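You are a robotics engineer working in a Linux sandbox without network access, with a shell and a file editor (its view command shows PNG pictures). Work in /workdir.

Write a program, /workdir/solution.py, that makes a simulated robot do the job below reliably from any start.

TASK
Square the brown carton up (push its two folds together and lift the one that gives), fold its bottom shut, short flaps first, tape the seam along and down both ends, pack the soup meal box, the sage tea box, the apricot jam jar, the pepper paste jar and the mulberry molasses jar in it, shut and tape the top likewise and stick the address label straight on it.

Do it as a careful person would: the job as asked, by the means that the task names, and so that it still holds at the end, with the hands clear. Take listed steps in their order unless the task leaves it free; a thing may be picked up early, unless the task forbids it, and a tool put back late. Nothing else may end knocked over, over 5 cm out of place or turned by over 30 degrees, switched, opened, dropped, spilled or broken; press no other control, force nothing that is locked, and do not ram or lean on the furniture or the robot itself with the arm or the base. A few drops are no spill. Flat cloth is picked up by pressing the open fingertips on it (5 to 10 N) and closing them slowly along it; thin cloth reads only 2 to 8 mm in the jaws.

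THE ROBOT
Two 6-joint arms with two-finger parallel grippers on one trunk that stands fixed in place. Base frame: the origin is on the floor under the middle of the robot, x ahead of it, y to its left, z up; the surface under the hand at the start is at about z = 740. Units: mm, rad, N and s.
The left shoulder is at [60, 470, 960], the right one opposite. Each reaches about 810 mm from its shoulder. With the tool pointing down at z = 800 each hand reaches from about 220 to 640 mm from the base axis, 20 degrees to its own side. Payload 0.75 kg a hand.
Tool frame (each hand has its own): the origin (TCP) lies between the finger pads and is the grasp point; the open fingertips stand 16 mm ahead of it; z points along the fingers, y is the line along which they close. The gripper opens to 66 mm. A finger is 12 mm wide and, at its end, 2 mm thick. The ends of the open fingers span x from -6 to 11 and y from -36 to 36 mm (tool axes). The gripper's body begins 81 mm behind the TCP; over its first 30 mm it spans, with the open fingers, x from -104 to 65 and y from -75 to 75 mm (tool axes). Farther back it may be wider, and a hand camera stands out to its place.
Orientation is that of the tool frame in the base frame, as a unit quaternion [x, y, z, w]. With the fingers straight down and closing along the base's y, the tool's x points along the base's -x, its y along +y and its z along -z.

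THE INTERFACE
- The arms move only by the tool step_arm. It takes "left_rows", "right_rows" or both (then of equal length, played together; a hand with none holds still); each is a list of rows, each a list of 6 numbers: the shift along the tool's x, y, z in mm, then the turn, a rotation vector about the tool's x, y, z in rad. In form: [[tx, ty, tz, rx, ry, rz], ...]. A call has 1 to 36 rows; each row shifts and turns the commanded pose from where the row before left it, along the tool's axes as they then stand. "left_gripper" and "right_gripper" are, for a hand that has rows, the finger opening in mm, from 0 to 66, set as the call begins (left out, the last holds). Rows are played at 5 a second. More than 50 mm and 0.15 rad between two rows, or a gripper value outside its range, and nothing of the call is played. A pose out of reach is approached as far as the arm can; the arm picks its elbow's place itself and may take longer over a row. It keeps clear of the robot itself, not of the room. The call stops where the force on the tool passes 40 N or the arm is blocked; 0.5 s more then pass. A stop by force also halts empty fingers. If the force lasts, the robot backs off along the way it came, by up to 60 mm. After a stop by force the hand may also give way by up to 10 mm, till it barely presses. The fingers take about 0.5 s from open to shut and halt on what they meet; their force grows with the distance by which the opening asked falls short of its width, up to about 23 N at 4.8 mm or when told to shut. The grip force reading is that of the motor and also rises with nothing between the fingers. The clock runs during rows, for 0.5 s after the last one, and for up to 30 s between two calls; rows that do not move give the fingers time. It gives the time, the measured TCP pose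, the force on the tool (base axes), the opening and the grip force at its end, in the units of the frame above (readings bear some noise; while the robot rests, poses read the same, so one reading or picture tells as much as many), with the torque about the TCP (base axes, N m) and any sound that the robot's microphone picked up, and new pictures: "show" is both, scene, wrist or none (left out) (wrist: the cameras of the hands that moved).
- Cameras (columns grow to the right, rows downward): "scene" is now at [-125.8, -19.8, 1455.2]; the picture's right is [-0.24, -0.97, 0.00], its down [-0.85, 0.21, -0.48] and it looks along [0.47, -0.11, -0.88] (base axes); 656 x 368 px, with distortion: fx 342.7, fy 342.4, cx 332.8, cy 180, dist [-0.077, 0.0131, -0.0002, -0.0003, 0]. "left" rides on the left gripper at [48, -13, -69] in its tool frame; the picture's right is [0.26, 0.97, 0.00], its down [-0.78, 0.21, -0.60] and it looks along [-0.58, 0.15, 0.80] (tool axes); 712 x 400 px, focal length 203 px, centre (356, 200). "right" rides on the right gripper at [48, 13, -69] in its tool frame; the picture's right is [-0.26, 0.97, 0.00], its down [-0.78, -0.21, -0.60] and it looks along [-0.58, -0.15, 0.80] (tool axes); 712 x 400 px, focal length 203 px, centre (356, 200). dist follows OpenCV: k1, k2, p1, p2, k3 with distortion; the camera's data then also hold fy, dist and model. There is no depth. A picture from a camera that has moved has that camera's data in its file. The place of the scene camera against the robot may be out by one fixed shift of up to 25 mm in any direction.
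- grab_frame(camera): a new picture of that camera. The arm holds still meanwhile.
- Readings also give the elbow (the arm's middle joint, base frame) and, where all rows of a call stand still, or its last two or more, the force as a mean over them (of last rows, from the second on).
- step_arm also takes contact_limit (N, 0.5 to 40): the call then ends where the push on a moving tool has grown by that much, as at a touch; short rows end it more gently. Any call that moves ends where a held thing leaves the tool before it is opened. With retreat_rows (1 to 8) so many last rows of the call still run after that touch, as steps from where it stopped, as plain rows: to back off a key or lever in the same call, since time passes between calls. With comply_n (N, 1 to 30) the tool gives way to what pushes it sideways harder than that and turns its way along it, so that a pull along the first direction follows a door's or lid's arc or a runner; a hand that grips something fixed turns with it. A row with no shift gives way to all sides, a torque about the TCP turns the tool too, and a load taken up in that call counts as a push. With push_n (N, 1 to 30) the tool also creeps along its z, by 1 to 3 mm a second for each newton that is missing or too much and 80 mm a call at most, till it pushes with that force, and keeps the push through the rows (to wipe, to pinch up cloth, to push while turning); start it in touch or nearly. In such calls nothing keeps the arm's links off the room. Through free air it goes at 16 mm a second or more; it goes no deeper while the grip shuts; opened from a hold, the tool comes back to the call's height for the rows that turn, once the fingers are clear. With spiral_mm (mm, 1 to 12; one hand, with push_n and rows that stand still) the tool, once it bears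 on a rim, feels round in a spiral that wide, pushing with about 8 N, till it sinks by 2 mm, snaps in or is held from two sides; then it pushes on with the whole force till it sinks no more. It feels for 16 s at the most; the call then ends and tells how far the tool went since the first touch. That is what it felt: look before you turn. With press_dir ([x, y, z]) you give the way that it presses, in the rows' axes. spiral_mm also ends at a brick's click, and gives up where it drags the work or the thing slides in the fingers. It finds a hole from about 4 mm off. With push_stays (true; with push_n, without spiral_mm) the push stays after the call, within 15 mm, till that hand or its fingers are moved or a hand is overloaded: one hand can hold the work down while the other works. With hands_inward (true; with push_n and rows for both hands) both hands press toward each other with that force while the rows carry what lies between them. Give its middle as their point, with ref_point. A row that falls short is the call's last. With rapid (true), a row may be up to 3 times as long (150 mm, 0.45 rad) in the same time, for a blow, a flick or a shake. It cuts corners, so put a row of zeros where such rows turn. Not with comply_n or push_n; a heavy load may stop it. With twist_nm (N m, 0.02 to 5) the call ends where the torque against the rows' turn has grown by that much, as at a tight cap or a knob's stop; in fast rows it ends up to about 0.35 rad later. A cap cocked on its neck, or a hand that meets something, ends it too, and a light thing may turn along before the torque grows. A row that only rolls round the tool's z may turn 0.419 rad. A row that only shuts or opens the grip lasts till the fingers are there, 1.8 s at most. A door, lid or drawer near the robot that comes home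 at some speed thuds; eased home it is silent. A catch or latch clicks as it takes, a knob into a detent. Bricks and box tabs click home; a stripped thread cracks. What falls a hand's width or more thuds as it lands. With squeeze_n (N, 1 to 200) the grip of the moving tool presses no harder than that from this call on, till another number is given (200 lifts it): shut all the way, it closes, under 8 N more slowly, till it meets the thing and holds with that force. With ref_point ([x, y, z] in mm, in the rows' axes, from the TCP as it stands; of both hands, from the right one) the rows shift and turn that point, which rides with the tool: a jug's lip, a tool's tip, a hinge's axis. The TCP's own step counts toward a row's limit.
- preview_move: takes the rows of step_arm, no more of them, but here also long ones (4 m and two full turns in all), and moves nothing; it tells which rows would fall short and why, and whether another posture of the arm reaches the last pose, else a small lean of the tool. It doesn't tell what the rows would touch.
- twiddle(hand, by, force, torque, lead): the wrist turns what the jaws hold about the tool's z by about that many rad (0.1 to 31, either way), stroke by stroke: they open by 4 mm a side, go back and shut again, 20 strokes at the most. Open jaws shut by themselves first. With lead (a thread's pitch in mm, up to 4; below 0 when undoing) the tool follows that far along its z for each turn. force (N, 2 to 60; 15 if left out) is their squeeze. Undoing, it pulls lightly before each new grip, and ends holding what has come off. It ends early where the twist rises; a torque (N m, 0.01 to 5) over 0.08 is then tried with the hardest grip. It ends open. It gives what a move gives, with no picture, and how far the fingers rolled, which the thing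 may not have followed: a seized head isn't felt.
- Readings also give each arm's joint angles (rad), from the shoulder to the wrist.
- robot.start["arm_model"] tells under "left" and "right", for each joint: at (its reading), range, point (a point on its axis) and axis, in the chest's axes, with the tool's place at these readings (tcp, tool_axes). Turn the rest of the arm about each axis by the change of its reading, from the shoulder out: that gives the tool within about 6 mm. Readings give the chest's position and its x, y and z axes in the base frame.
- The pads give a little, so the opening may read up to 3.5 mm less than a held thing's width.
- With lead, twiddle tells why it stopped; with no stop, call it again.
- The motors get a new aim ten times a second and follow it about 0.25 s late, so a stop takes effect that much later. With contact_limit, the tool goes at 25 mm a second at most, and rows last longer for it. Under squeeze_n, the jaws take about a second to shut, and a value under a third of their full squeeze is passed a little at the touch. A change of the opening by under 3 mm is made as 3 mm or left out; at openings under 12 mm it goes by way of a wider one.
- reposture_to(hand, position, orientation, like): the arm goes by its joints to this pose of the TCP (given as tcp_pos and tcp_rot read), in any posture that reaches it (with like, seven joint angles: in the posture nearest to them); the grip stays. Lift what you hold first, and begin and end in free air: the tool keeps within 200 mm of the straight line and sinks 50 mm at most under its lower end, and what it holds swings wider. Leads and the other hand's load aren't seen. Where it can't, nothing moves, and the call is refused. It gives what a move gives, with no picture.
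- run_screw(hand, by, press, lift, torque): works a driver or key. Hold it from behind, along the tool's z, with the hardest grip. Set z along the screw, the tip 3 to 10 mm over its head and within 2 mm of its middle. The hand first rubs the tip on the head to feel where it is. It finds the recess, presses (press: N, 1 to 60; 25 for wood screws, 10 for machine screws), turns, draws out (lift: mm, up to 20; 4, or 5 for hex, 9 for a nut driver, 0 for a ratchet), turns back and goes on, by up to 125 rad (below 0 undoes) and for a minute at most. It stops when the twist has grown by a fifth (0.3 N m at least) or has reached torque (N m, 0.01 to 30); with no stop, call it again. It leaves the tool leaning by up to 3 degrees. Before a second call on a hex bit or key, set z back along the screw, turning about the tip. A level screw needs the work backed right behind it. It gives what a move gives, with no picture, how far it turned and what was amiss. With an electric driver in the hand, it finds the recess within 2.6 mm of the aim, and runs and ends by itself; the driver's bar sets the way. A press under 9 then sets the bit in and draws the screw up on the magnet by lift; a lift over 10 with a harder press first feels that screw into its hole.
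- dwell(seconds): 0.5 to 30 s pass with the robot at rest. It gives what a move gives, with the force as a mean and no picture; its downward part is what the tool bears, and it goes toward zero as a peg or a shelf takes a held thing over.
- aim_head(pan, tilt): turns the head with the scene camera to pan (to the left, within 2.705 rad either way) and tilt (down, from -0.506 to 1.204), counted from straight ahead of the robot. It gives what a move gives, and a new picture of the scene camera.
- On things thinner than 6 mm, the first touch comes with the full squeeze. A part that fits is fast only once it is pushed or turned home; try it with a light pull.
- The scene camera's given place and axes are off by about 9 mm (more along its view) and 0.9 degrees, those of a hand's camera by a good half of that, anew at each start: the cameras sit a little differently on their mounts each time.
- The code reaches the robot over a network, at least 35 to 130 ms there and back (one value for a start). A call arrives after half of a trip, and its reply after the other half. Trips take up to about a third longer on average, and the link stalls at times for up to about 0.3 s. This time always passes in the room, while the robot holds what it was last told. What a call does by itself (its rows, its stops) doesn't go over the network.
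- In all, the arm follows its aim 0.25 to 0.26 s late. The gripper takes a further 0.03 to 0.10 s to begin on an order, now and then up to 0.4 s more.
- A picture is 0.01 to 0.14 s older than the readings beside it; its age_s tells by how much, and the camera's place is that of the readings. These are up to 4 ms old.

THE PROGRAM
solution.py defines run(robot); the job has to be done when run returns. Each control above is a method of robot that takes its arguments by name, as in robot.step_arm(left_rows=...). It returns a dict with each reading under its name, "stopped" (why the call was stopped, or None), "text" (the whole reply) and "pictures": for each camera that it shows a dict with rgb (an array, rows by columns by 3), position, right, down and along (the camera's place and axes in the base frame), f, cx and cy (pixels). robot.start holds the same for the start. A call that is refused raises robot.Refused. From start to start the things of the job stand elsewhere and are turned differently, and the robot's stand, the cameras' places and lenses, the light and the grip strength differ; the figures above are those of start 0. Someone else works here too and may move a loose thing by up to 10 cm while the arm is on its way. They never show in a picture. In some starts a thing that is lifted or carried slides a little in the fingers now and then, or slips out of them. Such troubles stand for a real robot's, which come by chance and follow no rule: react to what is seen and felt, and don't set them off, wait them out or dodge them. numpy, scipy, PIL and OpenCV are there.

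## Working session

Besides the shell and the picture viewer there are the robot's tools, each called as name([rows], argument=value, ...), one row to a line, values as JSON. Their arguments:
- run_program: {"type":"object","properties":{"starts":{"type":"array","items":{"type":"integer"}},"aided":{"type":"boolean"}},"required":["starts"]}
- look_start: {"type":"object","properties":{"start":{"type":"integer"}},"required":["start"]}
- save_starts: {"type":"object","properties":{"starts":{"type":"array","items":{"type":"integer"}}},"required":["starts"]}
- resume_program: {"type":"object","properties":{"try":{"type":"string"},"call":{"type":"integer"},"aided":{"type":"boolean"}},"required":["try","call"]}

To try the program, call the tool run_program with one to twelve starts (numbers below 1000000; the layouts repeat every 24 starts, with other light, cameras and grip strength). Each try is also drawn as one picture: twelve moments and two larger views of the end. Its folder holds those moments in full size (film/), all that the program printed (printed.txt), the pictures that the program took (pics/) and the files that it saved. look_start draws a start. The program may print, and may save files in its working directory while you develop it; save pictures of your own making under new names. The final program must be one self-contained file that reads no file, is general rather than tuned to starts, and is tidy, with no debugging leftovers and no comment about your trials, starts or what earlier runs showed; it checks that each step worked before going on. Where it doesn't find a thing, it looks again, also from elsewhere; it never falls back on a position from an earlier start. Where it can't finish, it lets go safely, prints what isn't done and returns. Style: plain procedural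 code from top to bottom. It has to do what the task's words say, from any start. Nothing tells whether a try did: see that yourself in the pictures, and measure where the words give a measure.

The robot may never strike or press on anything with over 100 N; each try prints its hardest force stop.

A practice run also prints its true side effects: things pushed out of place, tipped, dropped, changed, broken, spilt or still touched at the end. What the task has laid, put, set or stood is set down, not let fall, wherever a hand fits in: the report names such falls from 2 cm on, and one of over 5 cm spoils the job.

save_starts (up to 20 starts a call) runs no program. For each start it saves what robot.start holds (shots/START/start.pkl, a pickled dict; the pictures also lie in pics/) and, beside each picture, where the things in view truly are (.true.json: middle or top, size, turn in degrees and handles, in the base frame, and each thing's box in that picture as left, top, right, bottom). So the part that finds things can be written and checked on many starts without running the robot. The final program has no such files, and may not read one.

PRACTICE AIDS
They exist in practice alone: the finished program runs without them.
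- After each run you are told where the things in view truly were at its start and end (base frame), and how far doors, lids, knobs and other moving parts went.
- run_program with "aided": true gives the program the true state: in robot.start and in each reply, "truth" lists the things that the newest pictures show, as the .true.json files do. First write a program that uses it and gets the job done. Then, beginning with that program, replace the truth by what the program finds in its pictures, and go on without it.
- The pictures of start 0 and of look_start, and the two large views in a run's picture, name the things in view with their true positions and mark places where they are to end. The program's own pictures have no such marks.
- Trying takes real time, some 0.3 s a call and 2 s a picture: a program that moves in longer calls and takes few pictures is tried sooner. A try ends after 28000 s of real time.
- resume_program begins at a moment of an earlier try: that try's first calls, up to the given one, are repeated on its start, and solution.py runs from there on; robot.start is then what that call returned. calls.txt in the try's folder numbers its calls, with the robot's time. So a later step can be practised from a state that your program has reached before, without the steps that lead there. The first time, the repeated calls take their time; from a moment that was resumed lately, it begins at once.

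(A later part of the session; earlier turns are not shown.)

View /workdir/runs/194_start95/film.png

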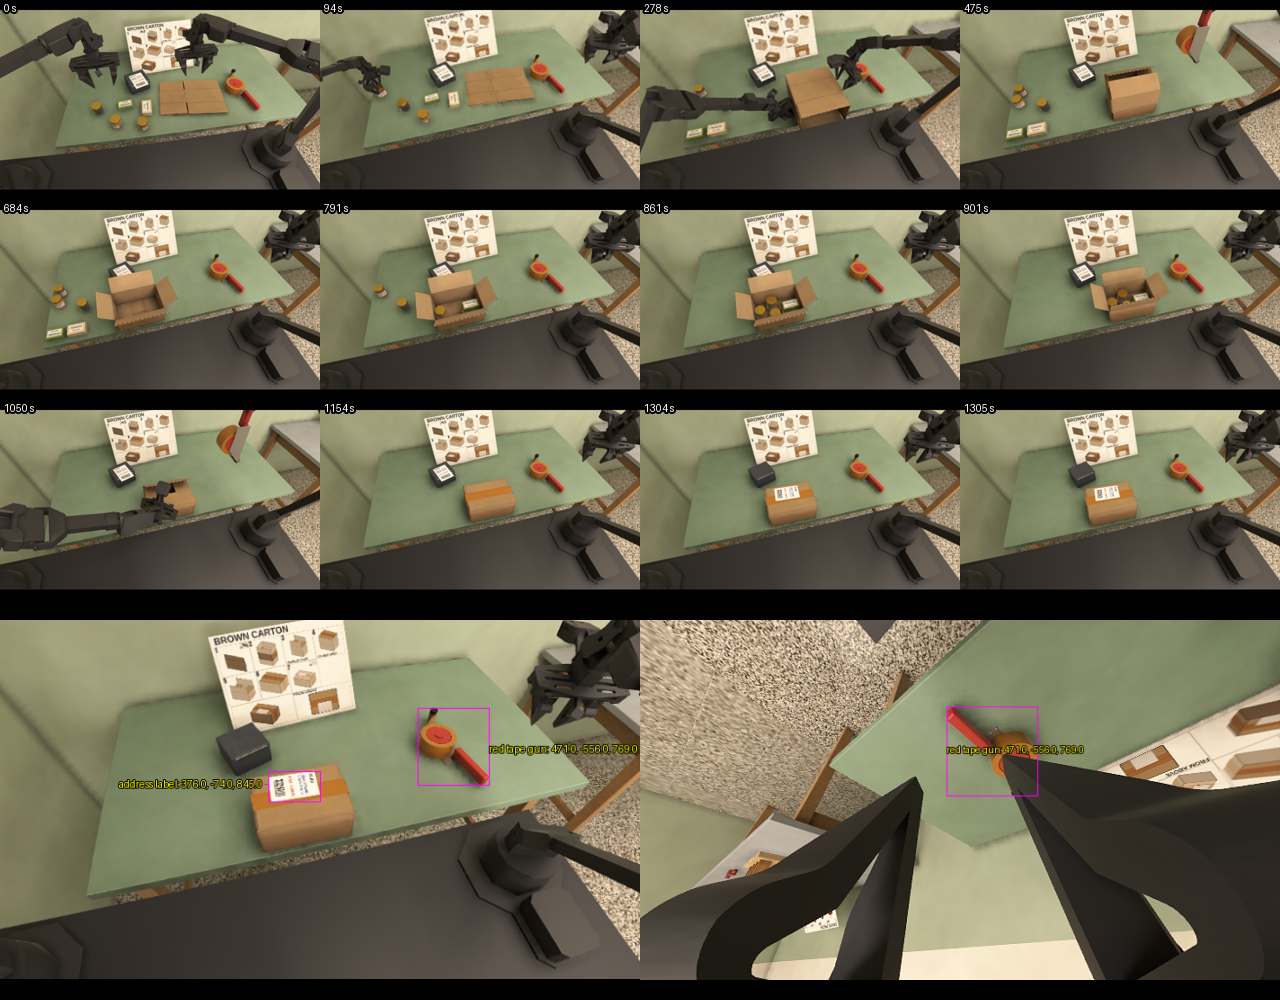

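```bash
cd /workdir && cat src/d_goods.py; ls runs/194_start86/pics | grep png | sed 's/.png//' | awk -F_ '$1>380' | tr '\n' ' '; ls runs/194_start94/pics | grep png | sed 's/.png//' | awk -F_ '$1>100' | tr '\n' ' '; ls runs/194_start94/film; sed -n '160,190p' runs/194_start94/calls.txt | tr '\n' ';'
```

```text
# ---------------------------------------------------------------- picking and placing

PITCHES = 0, 10, 20, 30, 40, -10, -20
PACKING_ROOM = block((350, -22), 0, (140, 175), TABLE + 150)  # what the open carton takes up while it is packed


def holding_pose(name, x, y, floor, yaw, pitch):
    """The hand's pose round one of the goods that stands at x, y on a floor."""
    return vec(x, y, floor + (50 if name in JARS else 25 + 16 * (cos(pitch) - 1) + 6 * abs(sin(pitch)))), facing(yaw, pitch)


def merit(hand, name, pose):
    """How much room the open hand has on its way in to a pose; negative if it cannot get there."""
    way = [backed(pose, by) for by in (0, 30, 60, 100)]
    if not reachable(hand, way + [raised(pose, 120)]):
        return -100
    joints = inverse(hand, pose)
    return min(22, *(clearance(hull(step), [name]) for step in way)) - 2 * abs(joints[3]) - abs(joints[5])


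def grasp_yaws(name):
    return range(-180, 180, 15) if name in JARS else state.places[name][2] + vec(-90, 90)


def best_grasp(hand, name, pitches):
    """The merit, yaw and pitch of the best way to take a thing."""
    x, y, _ = state.places[name]
    return max((merit(hand, name, holding_pose(name, x, y, TABLE, yaw, pitch)) - 0.15 * abs(pitch - pitches[0]), yaw, pitch)
               for pitch in pitches for yaw in grasp_yaws(name))


def packing_pitch(name):
    return 5 if name in JARS else 20


def packing_merit(name, x, y, yaw):
    """The merit of taking one of the goods from a place when the open carton stands ready for it."""
    pose = holding_pose(name, x, y, TABLE, yaw, packing_pitch(name))
    return min(merit('left', name, pose), gap(hull(pose), PACKING_ROOM))


def other_things(name):
    return [thing for other, thing in state.things.items() if other != name]


def spot_good(view, name, near=None):
    """Where a view shows one of the goods among the other things, be it under the carton's flaps; or None."""
    others = {other: thing for other, thing in state.things.items() if other != name}
    if 'carton' in others:
        others['carton'] = block(state.carton, state.carton[2], (82, 117), TOP_RIM)
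    return find_good(view, name, near, others.values())


def find_again(name):
    """Look all over the table for one of the goods that is not where it was; tells if it is there."""
    park('left', 'right')
    for view in views_from_elsewhere():
        place = spot_good(view, name)
        if place is not None:
            note_place(name, place)
            return True
    return False


def review_goods():
    """With the hands parked, note where any of the goods has got to that is no longer where it was."""
    def moved(place):
        return place is None or np.linalg.norm(place[:2] - state.places[name][:2]) > 25

    view = look()
    for name in GOODS:
        if name in state.things and moved(measure(view, name, state.places[name])):
            place = spot_good(view, name, state.places[name])
            if place is not None and moved(place):
                note('      review', name, state.places[name].round(), place.round())
                note_place(name, place)


def is_holding(hand, name):
    return abs(opening(hand) - GOODS[name][0] + 1) < 5


def close_look(hand, name):
    """Measure one of the goods under the hand, from other places too if glare or a finger spoils the view."""
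    place = spot_good(look(hand), name, state.places[name])
    for pose in [shifted(state.aim[hand], state.aim[hand][1] @ vec(x, 0, -25)) for x in (45, -45)]:
        if place is None and reachable(hand, [pose]) and clearance(hull(pose)) > 10:
            go(hand, pose)
            place = spot_good(look(hand), name, state.places[name])
    return place


def pick_up(hand, name, pitches):
    """Take one of the goods off the table; tells the pitch at which it is held, or None if it cannot be had."""
    for _ in range(5):
        worth, yaw, pitch = best_grasp(hand, name, pitches)
        if worth < -5:
            return None
        was = state.places[name]
        travel(hand, backed(holding_pose(name, *was[:2], TABLE, yaw, pitch), 100))
        if opening(hand) < 64:
            set_grip(hand, 66)
        place = close_look(hand, name)
        if place is None:
            find_again(name)
            continue
        note_place(name, place)
        turn = 0 if name in JARS else wrap(place[2] - was[2], 180)
        pose = holding_pose(name, *place[:2], TABLE, yaw + turn, pitch)
        if np.linalg.norm(place[:2] - was[:2]) > 20 or abs(turn) > 15 or not reachable(hand, [pose], room=0.03):
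            continue
        go(hand, backed(pose, 45), step=25)
        settle(hand)
        go(hand, backed(pose, 38), step=5)
        go(hand, pose, step=5, contact_limit=12)
        if state.aim[hand][0][2] < pose[0][2] + 9:
            set_grip(hand, 0)
            if is_holding(hand, name):
                state.load[hand] = 1.5 if name in JARS else 0.5, (0, 0, 0)
                return pitch
            set_grip(hand, 66)
        go(hand, backed(pose, 100), step=20)
    raise Trouble(f'the {name} cannot be picked up')


def carrying_way(hand, name, pose):
    """A way for what the hand holds to just above a pose, no higher than need be; None if there is none."""
    start, joints = pose_now(hand), joints_now(hand)
    load = circle(28, -50) if name in JARS else circle(48, -20)
    turn = wrap(heading(pose[1][:, 1]) - heading(start[1][:, 1]))
    for first, height, whole in itertools.product((220, 80), range(30, 220, 15), (turn, turn - 360 * np.sign(turn))):
        way = [(vec(*(start[0] + part * (pose[0] - start[0]))[:2], start[0][2] + min(height, first + 300 * part)),
                rot_z(part * whole) @ start[1]) for part in np.linspace(0, 1, 25)]
        way[-1] = way[-1][0], pose[1]
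        if (way[-1][0][2] > pose[0][2] + 25 and reachable(hand, way, joints, 0.03)
                and min(clearance(np.vstack([hull(step, 52), step[0] + load]), [name]) for step in way) > 10):
            return way
    return None


def set_down(hand, pose):
    """Lower what the hand holds to a pose, let go and withdraw."""
    go(hand, raised(pose, 24), step=15)
    settle(hand)
    go(hand, raised(pose, 16), step=4)
    go(hand, raised(pose, -2), step=4, contact_limit=8)
    state.load[hand] = NO_LOAD
    set_grip(hand, 62)
    go(hand, raised(state.aim[hand], 75), step=15)


def elbow_room(name, place, things):
    """How far one of the goods would stand from these things and from the table's edges."""
    width, length, _ = GOODS[name]
    ring = placed(np.array([(x * width / 2, y * length / 2, 0) for x in (-1, 0, 1) for y in (-1, -0.5, 0, 0.5, 1)]), *place)
    edges = place[0] - state.table_front - 25, state.table_left - 45 - place[1]
    return min(*edges, *(beside(ring, thing).min() for thing in things))


def in_the_way(x, y):
    """Whether one of the goods would stand where the carton is worked on."""
    return y < (208 if x < 550 else 110)


def parking_spots(hand, name):
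    """Where a hand may put one of the goods, best first: the left one far left, the right one where the left can take it."""
    if hand == 'right':
        return sorted(itertools.product(range(280, 501, 20), range(-40, 201, 20)), key=lambda spot: spot[1] - 0.3 * spot[0])
    spots = itertools.product(range(260, 581, 20), np.arange(state.table_left - 62, 100, -15))
    return sorted((spot for spot in spots if not in_the_way(spot[0] - 5, spot[1] - 5)),
                  key=lambda spot: -spot[1] + spot[0] * (-0.8 if name in JARS else 0.2))


def parking_place(hand, name, pitch):
    """x, y and the hand's yaw at a place where one of the goods is easy to put and to take."""
    things = other_things(name) + [block(state.places[box], state.places[box][2], (62, 15), 0)
                                   for box in BOXES if box != name and box in state.things]
    best = -5, *state.places[name][:2], heading(pose_now(hand)[1][:, 1]) - 90
    for x, y in parking_spots(hand, name):
        for yaw in (-90, -60, -30, 0, -120, 30, -150, 60, 180, 90):
            room = elbow_room(name, (x, y, yaw + 90), things)
            if room > max(6, best[0]):
                pose = holding_pose(name, x, y, TABLE, yaw, pitch)
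                later = packing_merit(name, x, y, yaw) if hand == 'left' else merit('left', name, pose) + 10
                best = max(best, (min(merit(hand, name, pose), max(later, 0), room), x, y, yaw))
        if best[0] > 14:
            break
    return best[1:]


def put_aside(hand, name, pitch):
    """Carry what the hand holds to a parking place and set it down there."""
    x, y, yaw = parking_place(hand, name, pitch)
    pose = holding_pose(name, x, y, TABLE, yaw, pitch)
    way = carrying_way(hand, name, pose)
    if way is None:
        raise Trouble(f'there is no way to carry the {name}')
    go(hand, way, step=25)
    if is_holding(hand, name):
        set_down(hand, pose)
        note_place(name, (x, y, yaw + 90))
    else:
        state.load[hand] = NO_LOAD
        find_again(name)


def shift_good(hand, name):
    """Move one of the goods out of the way."""
    pitch = pick_up(hand, name, PITCHES)
    if pitch is not None:
        put_aside(hand, name, pitch)


def push_box(name, hands):
    """Push a box that the jaws cannot get round to a freer place with shut fingers; tells if there is a way to."""
    def moved(angle, length):
        return place + length * rot_z(place[2] + angle)[:, 0]

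    def ease(angle, length):
        rooms = [elbow_room(name, moved(angle, part), other_things(name)) for part in np.linspace(0, length, 9)]
        if min(rooms) < min(rooms[0], 8) - 8:
            return -100
        state.places[name] = moved(angle, length)
        worth = max(best_grasp(hand, name, PITCHES)[0] for hand in hands)
        state.places[name] = place
        return min(worth, 12)

    def way(angle, length, axes):
        behind = 28 + 0.5 / max(abs(cos(angle)) / GOODS[name][0], abs(sin(angle)) / GOODS[name][1])
        return [tip_at(vec(*moved(angle, along - behind)[:2], TABLE + height), axes) for along, height in
                ((0, 125), (0, 14), (length / 2, 14), (length + 17, 14), (length + 5, 17), (length + 5, 125))]

    def room(hand, *push):
        poses = way(*push)
        if not reachable(hand, poses):
            return -100
        return min(15, clearance(hull(poses[1], 0)), *(clearance(hull(pose, 0), [name]) for pose in poses))

    place = state.places[name]
    eases = {shift: ease(*shift) for shift in itertools.product(range(0, 360, 15), (50, 100))}
    pushes = [(hand, *shift, facing(yaw * SIDE[hand], pitch)) for shift in eases if eases[shift] > -3
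              for hand in hands for pitch in (10, 30, 50) for yaw in (-30, -60, 0, -90, 30, -120, 60)]
    hand, *push = max(pushes, key=lambda p: eases[p[1:3]] + 2 * room(*p) - 6 * abs(sin(2 * p[1])), default=[None])
    if hand is None or room(hand, *push) < 0:
        return False
    travel(hand, way(*push)[0])
    set_grip(hand, 66)
    seen = close_look(hand, name)
    if seen is None:
        find_again(name)
    elif np.linalg.norm(seen[:2] - place[:2]) > 20:
        note_place(name, seen)
    else:
        place = vec(*seen[:2], place[2])
        poses = way(*push)
        go(hand, raised(poses[1], 30), grip=0, step=15)
        settle(hand)
        go(hand, poses[1:4], step=8)
        go(hand, poses[4:], step=15)
        note_place(name, moved(*push[:2]))
    return True


def make_way(name, stuck=()):
    """Move one of the goods to a better place or, if it cannot be moved, the neighbour that hems it in."""
    def gain(other):
        thing = state.things.pop(other)
        worth = best_grasp('left', name, PITCHES)[0]
        state.things[other] = thing
        return worth - 0.05 * np.linalg.norm((state.places[other] - state.places[name])[:2])

    hands = ['left'] if 'carton' in state.things else SIDE
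    hand = next((hand for hand in hands if best_grasp(hand, name, PITCHES)[0] > -3), None)
    others = [other for other in GOODS if other in state.things and other not in (name, *stuck)]
    if hand:
        shift_good(hand, name)
    elif not (name in BOXES and push_box(name, hands)) and others:
        return make_way(max(others, key=gain), (name, *stuck))
    park(*[hand] if hand else hands)
    review_goods()


def clear_goods():
    """Move the goods out of the way of the work on the carton, to where the left hand can take them."""
    names = [name for name in GOODS if name in state.things]
    for _ in range(14):
        astray = [name for name in names if in_the_way(*state.places[name][:2])]
        hemmed = [name for name in names
                  if max(packing_merit(name, *state.places[name][:2], yaw) for yaw in grasp_yaws(name)) < 2]
        if not astray + hemmed:
            break
        was = dict(state.places)
        make_way(max(astray or hemmed[:1], key=lambda name: best_grasp('left', name, PITCHES)[0]))
        if not astray and all(np.abs(state.places[name] - was[name]).max() < 10 for name in names):
            break
    if astray:
        raise Trouble('the goods cannot be moved out of the way')
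388_right 395_scene 396_scene 400_left 405_right 407_scene 408_scene 421_scene 431_scene 448_scene 452_left 464_scene 465_scene 466_scene 470_left 483_scene 484_scene 485_scene 489_left 498_left 501_left 504_scene 508_left 511_left 526_scene 530_left 545_scene 549_left 564_scene 568_left 582_scene 586_left 599_scene 603_left 615_scene 619_left 634_scene 638_left 653_scene 102_left 117_scene 121_left 135_scene 138_scene 160_scene 183_scene 194_scene 00_0s.png
01_17s.png
02_39s.png
03_66s.png
04_89s.png
05_113s.png
06_128s.png
07_156s.png
08_187s.png
09_233s.png
10_305s.png
11_359s.png
160 306.6 s step_arm;161 308.0 s step_arm;162 310.0 s reposture_to;163 310.2 s grab_frame;164 313.0 s reposture_to;165 314.9 s step_arm;166 317.3 s reposture_to;167 318.7 s step_arm;168 325.4 s step_arm;169 329.8 s step_arm;170 331.9 s step_arm;171 333.8 s step_arm;172 335.7 s step_arm;173 337.4 s step_arm;174 338.9 s step_arm;175 340.8 s step_arm;176 342.4 s step_arm;177 344.1 s step_arm;178 345.4 s step_arm;179 347.0 s step_arm;180 348.9 s step_arm;181 350.1 s step_arm;182 352.2 s step_arm;183 354.2 s step_arm;184 356.4 s step_arm;185 358.5 s step_arm;
```

```bash
cd /workdir; wc -l src/*.py solution.py; ls runs/194_start86 runs/194_start94; cat runs/194_start86/printed.txt; echo; cat runs/194_start94/printed.txt
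```

```text
   397 src/a_base.py
   231 src/b_see.py
   216 src/c_survey.py
    61 src/d_carton.py
   299 src/d_goods.py
   214 src/e_erect.py
   127 src/f_close.py
   275 src/g_gun.py
   134 src/g_tape.py
    86 src/h_pack.py
   135 src/i_label.py
    64 src/z_run.py
  2230 solution.py
  4469 total
runs/194_start86:
calls.txt
film
film.png
pics
printed.txt
solution.py

runs/194_start94:
calls.txt
film
film.png
pics
printed.txt
solution.py
Stopped: the apricot jam jar cannot be packed. Not done: pack the apricot jam jar, pack the pepper paste jar, pack the mulberry molasses jar, shut the top, tape the top, stick the label on.

Stopped: the carton clings to the fingers. Not done: fold the bottom shut, tape the bottom, turn the carton over, spread the top flaps, pack the soup meal box, pack the sage tea box, pack the apricot jam jar, pack the pepper paste jar, pack the mulberry molasses jar, shut the top, tape the top, stick the label on.
```

```bash
cd /workdir; cat src/d_goods.py src/h_pack.py
```

```text
# ---------------------------------------------------------------- picking and placing

PITCHES = 0, 10, 20, 30, 40, -10, -20
PACKING_ROOM = block((350, -22), 0, (140, 175), TABLE + 150)  # what the open carton takes up while it is packed


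def holding_pose(name, x, y, floor, yaw, pitch):
    """The hand's pose round one of the goods that stands at x, y on a floor."""
    return vec(x, y, floor + (50 if name in JARS else 25 + 16 * (cos(pitch) - 1) + 6 * abs(sin(pitch)))), facing(yaw, pitch)


def merit(hand, name, pose):
    """How much room the open hand has on its way in to a pose; negative if it cannot get there."""
    way = [backed(pose, by) for by in (0, 30, 60, 100)]
    if not reachable(hand, way + [raised(pose, 120)]):
        return -100
    joints = inverse(hand, pose)
    return min(22, *(clearance(hull(step), [name]) for step in way)) - 2 * abs(joints[3]) - abs(joints[5])


def grasp_yaws(name):
    return range(-180, 180, 15) if name in JARS else state.places[name][2] + vec(-90, 90)


def best_grasp(hand, name, pitches):
    """The merit, yaw and pitch of the best way to take a thing."""
    x, y, _ = state.places[name]
    return max((merit(hand, name, holding_pose(name, x, y, TABLE, yaw, pitch)) - 0.15 * abs(pitch - pitches[0]), yaw, pitch)
               for pitch in pitches for yaw in grasp_yaws(name))


def packing_pitch(name):
    return 5 if name in JARS else 20


def packing_merit(name, x, y, yaw):
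    """The merit of taking one of the goods from a place when the open carton stands ready for it."""
    pose = holding_pose(name, x, y, TABLE, yaw, packing_pitch(name))
    return min(merit('left', name, pose), gap(hull(pose), PACKING_ROOM))


def other_things(name):
    return [thing for other, thing in state.things.items() if other != name]


def spot_good(view, name, near=None):
    """Where a view shows one of the goods among the other things, be it under the carton's flaps; or None."""
    others = {other: thing for other, thing in state.things.items() if other != name}
    if 'carton' in others:
        others['carton'] = block(state.carton, state.carton[2], (82, 117), TOP_RIM)
    return find_good(view, name, near, others.values())


def find_again(name):
    """Look all over the table for one of the goods that is not where it was; tells if it is there."""
    park('left', 'right')
    for view in views_from_elsewhere():
        place = spot_good(view, name)
        if place is not None:
            note_place(name, place)
            return True
    return False


def review_goods():
    """With the hands parked, note where any of the goods has got to that is no longer where it was."""
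    def moved(place):
        return place is None or np.linalg.norm(place[:2] - state.places[name][:2]) > 25

    view = look()
    for name in GOODS:
        if name in state.things and moved(measure(view, name, state.places[name])):
            place = spot_good(view, name, state.places[name])
            if place is not None and moved(place):
                note('      review', name, state.places[name].round(), place.round())
                note_place(name, place)


def is_holding(hand, name):
    return abs(opening(hand) - GOODS[name][0] + 1) < 5


def close_look(hand, name):
    """Measure one of the goods under the hand, from other places too if glare or a finger spoils the view."""
    place = spot_good(look(hand), name, state.places[name])
    for pose in [shifted(state.aim[hand], state.aim[hand][1] @ vec(x, 0, -25)) for x in (45, -45)]:
        if place is None and reachable(hand, [pose]) and clearance(hull(pose)) > 10:
            go(hand, pose)
            place = spot_good(look(hand), name, state.places[name])
    return place


def pick_up(hand, name, pitches):
    """Take one of the goods off the table; tells the pitch at which it is held, or None if it cannot be had."""
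    for _ in range(5):
        worth, yaw, pitch = best_grasp(hand, name, pitches)
        if worth < -5:
            return None
        was = state.places[name]
        travel(hand, backed(holding_pose(name, *was[:2], TABLE, yaw, pitch), 100))
        if opening(hand) < 64:
            set_grip(hand, 66)
        place = close_look(hand, name)
        if place is None:
            find_again(name)
            continue
        note_place(name, place)
        turn = 0 if name in JARS else wrap(place[2] - was[2], 180)
        pose = holding_pose(name, *place[:2], TABLE, yaw + turn, pitch)
        if np.linalg.norm(place[:2] - was[:2]) > 20 or abs(turn) > 15 or not reachable(hand, [pose], room=0.03):
            continue
        go(hand, backed(pose, 45), step=25)
        settle(hand)
        go(hand, backed(pose, 38), step=5)
        go(hand, pose, step=5, contact_limit=12)
        if state.aim[hand][0][2] < pose[0][2] + 9:
            set_grip(hand, 0)
            if is_holding(hand, name):
                state.load[hand] = 1.5 if name in JARS else 0.5, (0, 0, 0)
                return pitch
            set_grip(hand, 66)
        go(hand, backed(pose, 100), step=20)
    raise Trouble(f'the {name} cannot be picked up')


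def carrying_way(hand, name, pose):
    """A way for what the hand holds to just above a pose, no higher than need be; None if there is none."""
    start, joints = pose_now(hand), joints_now(hand)
    load = circle(28, -50) if name in JARS else circle(48, -20)
    turn = wrap(heading(pose[1][:, 1]) - heading(start[1][:, 1]))
    for first, height, whole in itertools.product((220, 80), range(30, 220, 15), (turn, turn - 360 * np.sign(turn))):
        way = [(vec(*(start[0] + part * (pose[0] - start[0]))[:2], start[0][2] + min(height, first + 300 * part)),
                rot_z(part * whole) @ start[1]) for part in np.linspace(0, 1, 25)]
        way[-1] = way[-1][0], pose[1]
        if (way[-1][0][2] > pose[0][2] + 25 and reachable(hand, way, joints, 0.03)
                and min(clearance(np.vstack([hull(step, 52), step[0] + load]), [name]) for step in way) > 10):
            return way
    return None


def set_down(hand, pose):
    """Lower what the hand holds to a pose, let go and withdraw."""
    go(hand, raised(pose, 24), step=15)
    settle(hand)
    go(hand, raised(pose, 16), step=4)
    go(hand, raised(pose, -2), step=4, contact_limit=8)
    state.load[hand] = NO_LOAD
    set_grip(hand, 62)
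    go(hand, raised(state.aim[hand], 75), step=15)


def elbow_room(name, place, things):
    """How far one of the goods would stand from these things and from the table's edges."""
    width, length, _ = GOODS[name]
    ring = placed(np.array([(x * width / 2, y * length / 2, 0) for x in (-1, 0, 1) for y in (-1, -0.5, 0, 0.5, 1)]), *place)
    edges = place[0] - state.table_front - 25, state.table_left - 45 - place[1]
    return min(*edges, *(beside(ring, thing).min() for thing in things))


def in_the_way(x, y):
    """Whether one of the goods would stand where the carton is worked on."""
    return y < (208 if x < 550 else 110)


def parking_spots(hand, name):
    """Where a hand may put one of the goods, best first: the left one far left, the right one where the left can take it."""
    if hand == 'right':
        return sorted(itertools.product(range(280, 501, 20), range(-40, 201, 20)), key=lambda spot: spot[1] - 0.3 * spot[0])
    spots = itertools.product(range(260, 581, 20), np.arange(state.table_left - 62, 100, -15))
    return sorted((spot for spot in spots if not in_the_way(spot[0] - 5, spot[1] - 5)),
                  key=lambda spot: -spot[1] + spot[0] * (-0.8 if name in JARS else 0.2))


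def parking_place(hand, name, pitch):
    """x, y and the hand's yaw at a place where one of the goods is easy to put and to take."""
    things = other_things(name) + [block(state.places[box], state.places[box][2], (62, 15), 0)
                                   for box in BOXES if box != name and box in state.things]
    best = -5, *state.places[name][:2], heading(pose_now(hand)[1][:, 1]) - 90
    for x, y in parking_spots(hand, name):
        for yaw in (-90, -60, -30, 0, -120, 30, -150, 60, 180, 90):
            room = elbow_room(name, (x, y, yaw + 90), things)
            if room > max(6, best[0]):
                pose = holding_pose(name, x, y, TABLE, yaw, pitch)
                later = packing_merit(name, x, y, yaw) if hand == 'left' else merit('left', name, pose) + 10
                best = max(best, (min(merit(hand, name, pose), max(later, 0), room), x, y, yaw))
        if best[0] > 14:
            break
    return best[1:]


def put_aside(hand, name, pitch):
    """Carry what the hand holds to a parking place and set it down there."""
    x, y, yaw = parking_place(hand, name, pitch)
    pose = holding_pose(name, x, y, TABLE, yaw, pitch)
    way = carrying_way(hand, name, pose)
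    if way is None:
        raise Trouble(f'there is no way to carry the {name}')
    go(hand, way, step=25)
    if is_holding(hand, name):
        set_down(hand, pose)
        note_place(name, (x, y, yaw + 90))
    else:
        state.load[hand] = NO_LOAD
        find_again(name)


def shift_good(hand, name):
    """Move one of the goods out of the way."""
    pitch = pick_up(hand, name, PITCHES)
    if pitch is not None:
        put_aside(hand, name, pitch)


def push_box(name, hands):
    """Push a box that the jaws cannot get round to a freer place with shut fingers; tells if there is a way to."""
    def moved(angle, length):
        return place + length * rot_z(place[2] + angle)[:, 0]

    def ease(angle, length):
        rooms = [elbow_room(name, moved(angle, part), other_things(name)) for part in np.linspace(0, length, 9)]
        if min(rooms) < min(rooms[0], 8) - 8:
            return -100
        state.places[name] = moved(angle, length)
        worth = max(best_grasp(hand, name, PITCHES)[0] for hand in hands)
        state.places[name] = place
        return min(worth, 12)

    def way(angle, length, axes):
        behind = 28 + 0.5 / max(abs(cos(angle)) / GOODS[name][0], abs(sin(angle)) / GOODS[name][1])
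        return [tip_at(vec(*moved(angle, along - behind)[:2], TABLE + height), axes) for along, height in
                ((0, 125), (0, 14), (length / 2, 14), (length + 17, 14), (length + 5, 17), (length + 5, 125))]

    def room(hand, *push):
        poses = way(*push)
        if not reachable(hand, poses):
            return -100
        return min(15, clearance(hull(poses[1], 0)), *(clearance(hull(pose, 0), [name]) for pose in poses))

    place = state.places[name]
    eases = {shift: ease(*shift) for shift in itertools.product(range(0, 360, 15), (50, 100))}
    pushes = [(hand, *shift, facing(yaw * SIDE[hand], pitch)) for shift in eases if eases[shift] > -3
              for hand in hands for pitch in (10, 30, 50) for yaw in (-30, -60, 0, -90, 30, -120, 60)]
    hand, *push = max(pushes, key=lambda p: eases[p[1:3]] + 2 * room(*p) - 6 * abs(sin(2 * p[1])), default=[None])
    if hand is None or room(hand, *push) < 0:
        return False
    travel(hand, way(*push)[0])
    set_grip(hand, 66)
    seen = close_look(hand, name)
    if seen is None:
        find_again(name)
    elif np.linalg.norm(seen[:2] - place[:2]) > 20:
        note_place(name, seen)
    else:
        place = vec(*seen[:2], place[2])
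        poses = way(*push)
        go(hand, raised(poses[1], 30), grip=0, step=15)
        settle(hand)
        go(hand, poses[1:4], step=8)
        go(hand, poses[4:], step=15)
        note_place(name, moved(*push[:2]))
    return True


def make_way(name, stuck=()):
    """Move one of the goods to a better place or, if it cannot be moved, the neighbour that hems it in."""
    def gain(other):
        thing = state.things.pop(other)
        worth = best_grasp('left', name, PITCHES)[0]
        state.things[other] = thing
        return worth - 0.05 * np.linalg.norm((state.places[other] - state.places[name])[:2])

    hands = ['left'] if 'carton' in state.things else SIDE
    hand = next((hand for hand in hands if best_grasp(hand, name, PITCHES)[0] > -3), None)
    others = [other for other in GOODS if other in state.things and other not in (name, *stuck)]
    if hand:
        shift_good(hand, name)
    elif not (name in BOXES and push_box(name, hands)) and others:
        return make_way(max(others, key=gain), (name, *stuck))
    park(*[hand] if hand else hands)
    review_goods()


def clear_goods():
    """Move the goods out of the way of the work on the carton, to where the left hand can take them."""
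    names = [name for name in GOODS if name in state.things]
    for _ in range(14):
        astray = [name for name in names if in_the_way(*state.places[name][:2])]
        hemmed = [name for name in names
                  if max(packing_merit(name, *state.places[name][:2], yaw) for yaw in grasp_yaws(name)) < 2]
        if not astray + hemmed:
            break
        was = dict(state.places)
        make_way(max(astray or hemmed[:1], key=lambda name: best_grasp('left', name, PITCHES)[0]))
        if not astray and all(np.abs(state.places[name] - was[name]).max() < 10 for name in names):
            break
    if astray:
        raise Trouble('the goods cannot be moved out of the way')


# ---------------------------------------------------------------- packing

FLOOR = TABLE + 7
PACKING_Y = -26
# Where each of the goods goes down into the carton, where it is set down, and the yaw of the hand.
STOWAGE = {'soup meal box': ((0, -45), (0, -64, FLOOR), -90), 'sage tea box': ((0, -45), (0, -64, FLOOR + 28), -90),
           'apricot jam jar': ((0, 55), (0, 80, FLOOR), 90), 'pepper paste jar': ((28, 20), (40, 23, FLOOR), 0),
           'mulberry molasses jar': ((-29, 20), (-30, 22, FLOOR), 180)}


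def stow(name, pitch):
    """Carry what the left hand holds into the carton; tells if it got as far as over the carton."""
    def held(x, y, floor):
        return holding_pose(name, *placed(vec(x, y, floor), *state.carton), state.carton[2] + yaw, pitch)

    entry, (x, y, floor), yaw = STOWAGE[name]
    way = carrying_way('left', name, held(entry[0], entry[1] + 15, TOP_RIM))
    if way is None:
        put_aside('left', name, pitch)
        return False
    go('left', way, step=25)
    if not is_holding('left', name):
        return False
    go('left', held(*entry, TOP_RIM + 8), step=15)
    settle('left')
    if is_holding('left', name) and not go('left', [held(*entry, floor + 18), held(x, y, floor + 16)], step=8):
        go('left', held(x, y, floor - 3), step=4, contact_limit=8); peek()
    state.load['left'] = NO_LOAD
    set_grip('left', 62)
    go('left', [raised(state.aim['left'], 40), held(entry[0], entry[1] + 15, TOP_RIM + 50)], step=15)
    return True


def is_packed(name):
    """Whether the top of one of the goods shows at its place in the carton."""
    x, y, floor = STOWAGE[name][1]
    _, rgb = plan(look(), floor + GOODS[name][2], placed(vec(x, y, 0), *state.carton)[:2], (20, 20))
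    return (shows(rgb, GOLD) if name in JARS else shows(rgb, PALE) | shows(rgb, SAGE)).mean() > 0.1


def draw_carton_aside():
    """Hook the right hand's fingers into the open carton and draw it to the right."""
    start, goal = state.carton, vec(state.carton[0], -180, 0)

    def aim(place, off=0, height=-22):
        return tip_at(placed(vec(0, off - 104, TOP_RIM + height), *place), facing(place[2] + 90, 5))

    travel('right', aim(start, 30, 100))
    set_grip('right', 66)
    go('right', aim(start, 30, 10), step=15)
    go('right', [aim(start, 30), aim(start), aim(goal), aim(goal, 30)], step=8); peek()
    go('right', aim(goal, 30, 100), step=15)
    state.carton = goal
    note_carton(TOP_RIM + 40, 70)
    park('right')
    locate_carton(TOP_RIM, SPREAD, loose=10)


def free_for_packing(name):
    """Bring one of the goods to where it can be taken; if the carton hems it in, that is moved aside meanwhile."""
    park('left')
    if in_the_way(*state.places[name][:2]) and best_grasp('left', name, PITCHES)[0] <= -3:
        draw_carton_aside()
        clear_goods()
        slide_carton(['right'], TOP_RIM, PACKING_Y, SPREAD)
    else:
        make_way(name)


def pack(name):
    """Put one of the goods into the open carton."""
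    for _ in range(8):
        pitch = pick_up('left', name, [packing_pitch(name)])
        if pitch is None:
            free_for_packing(name)
            continue
        stowed = stow(name, pitch)
        state.load['left'] = NO_LOAD
        park('left')
        locate_carton(TOP_RIM, SPREAD, loose=10)
        if stowed and (is_packed(name) or not find_again(name)):
            del state.things[name]
            return review_goods()
    raise Trouble(f'the {name} cannot be packed')
```

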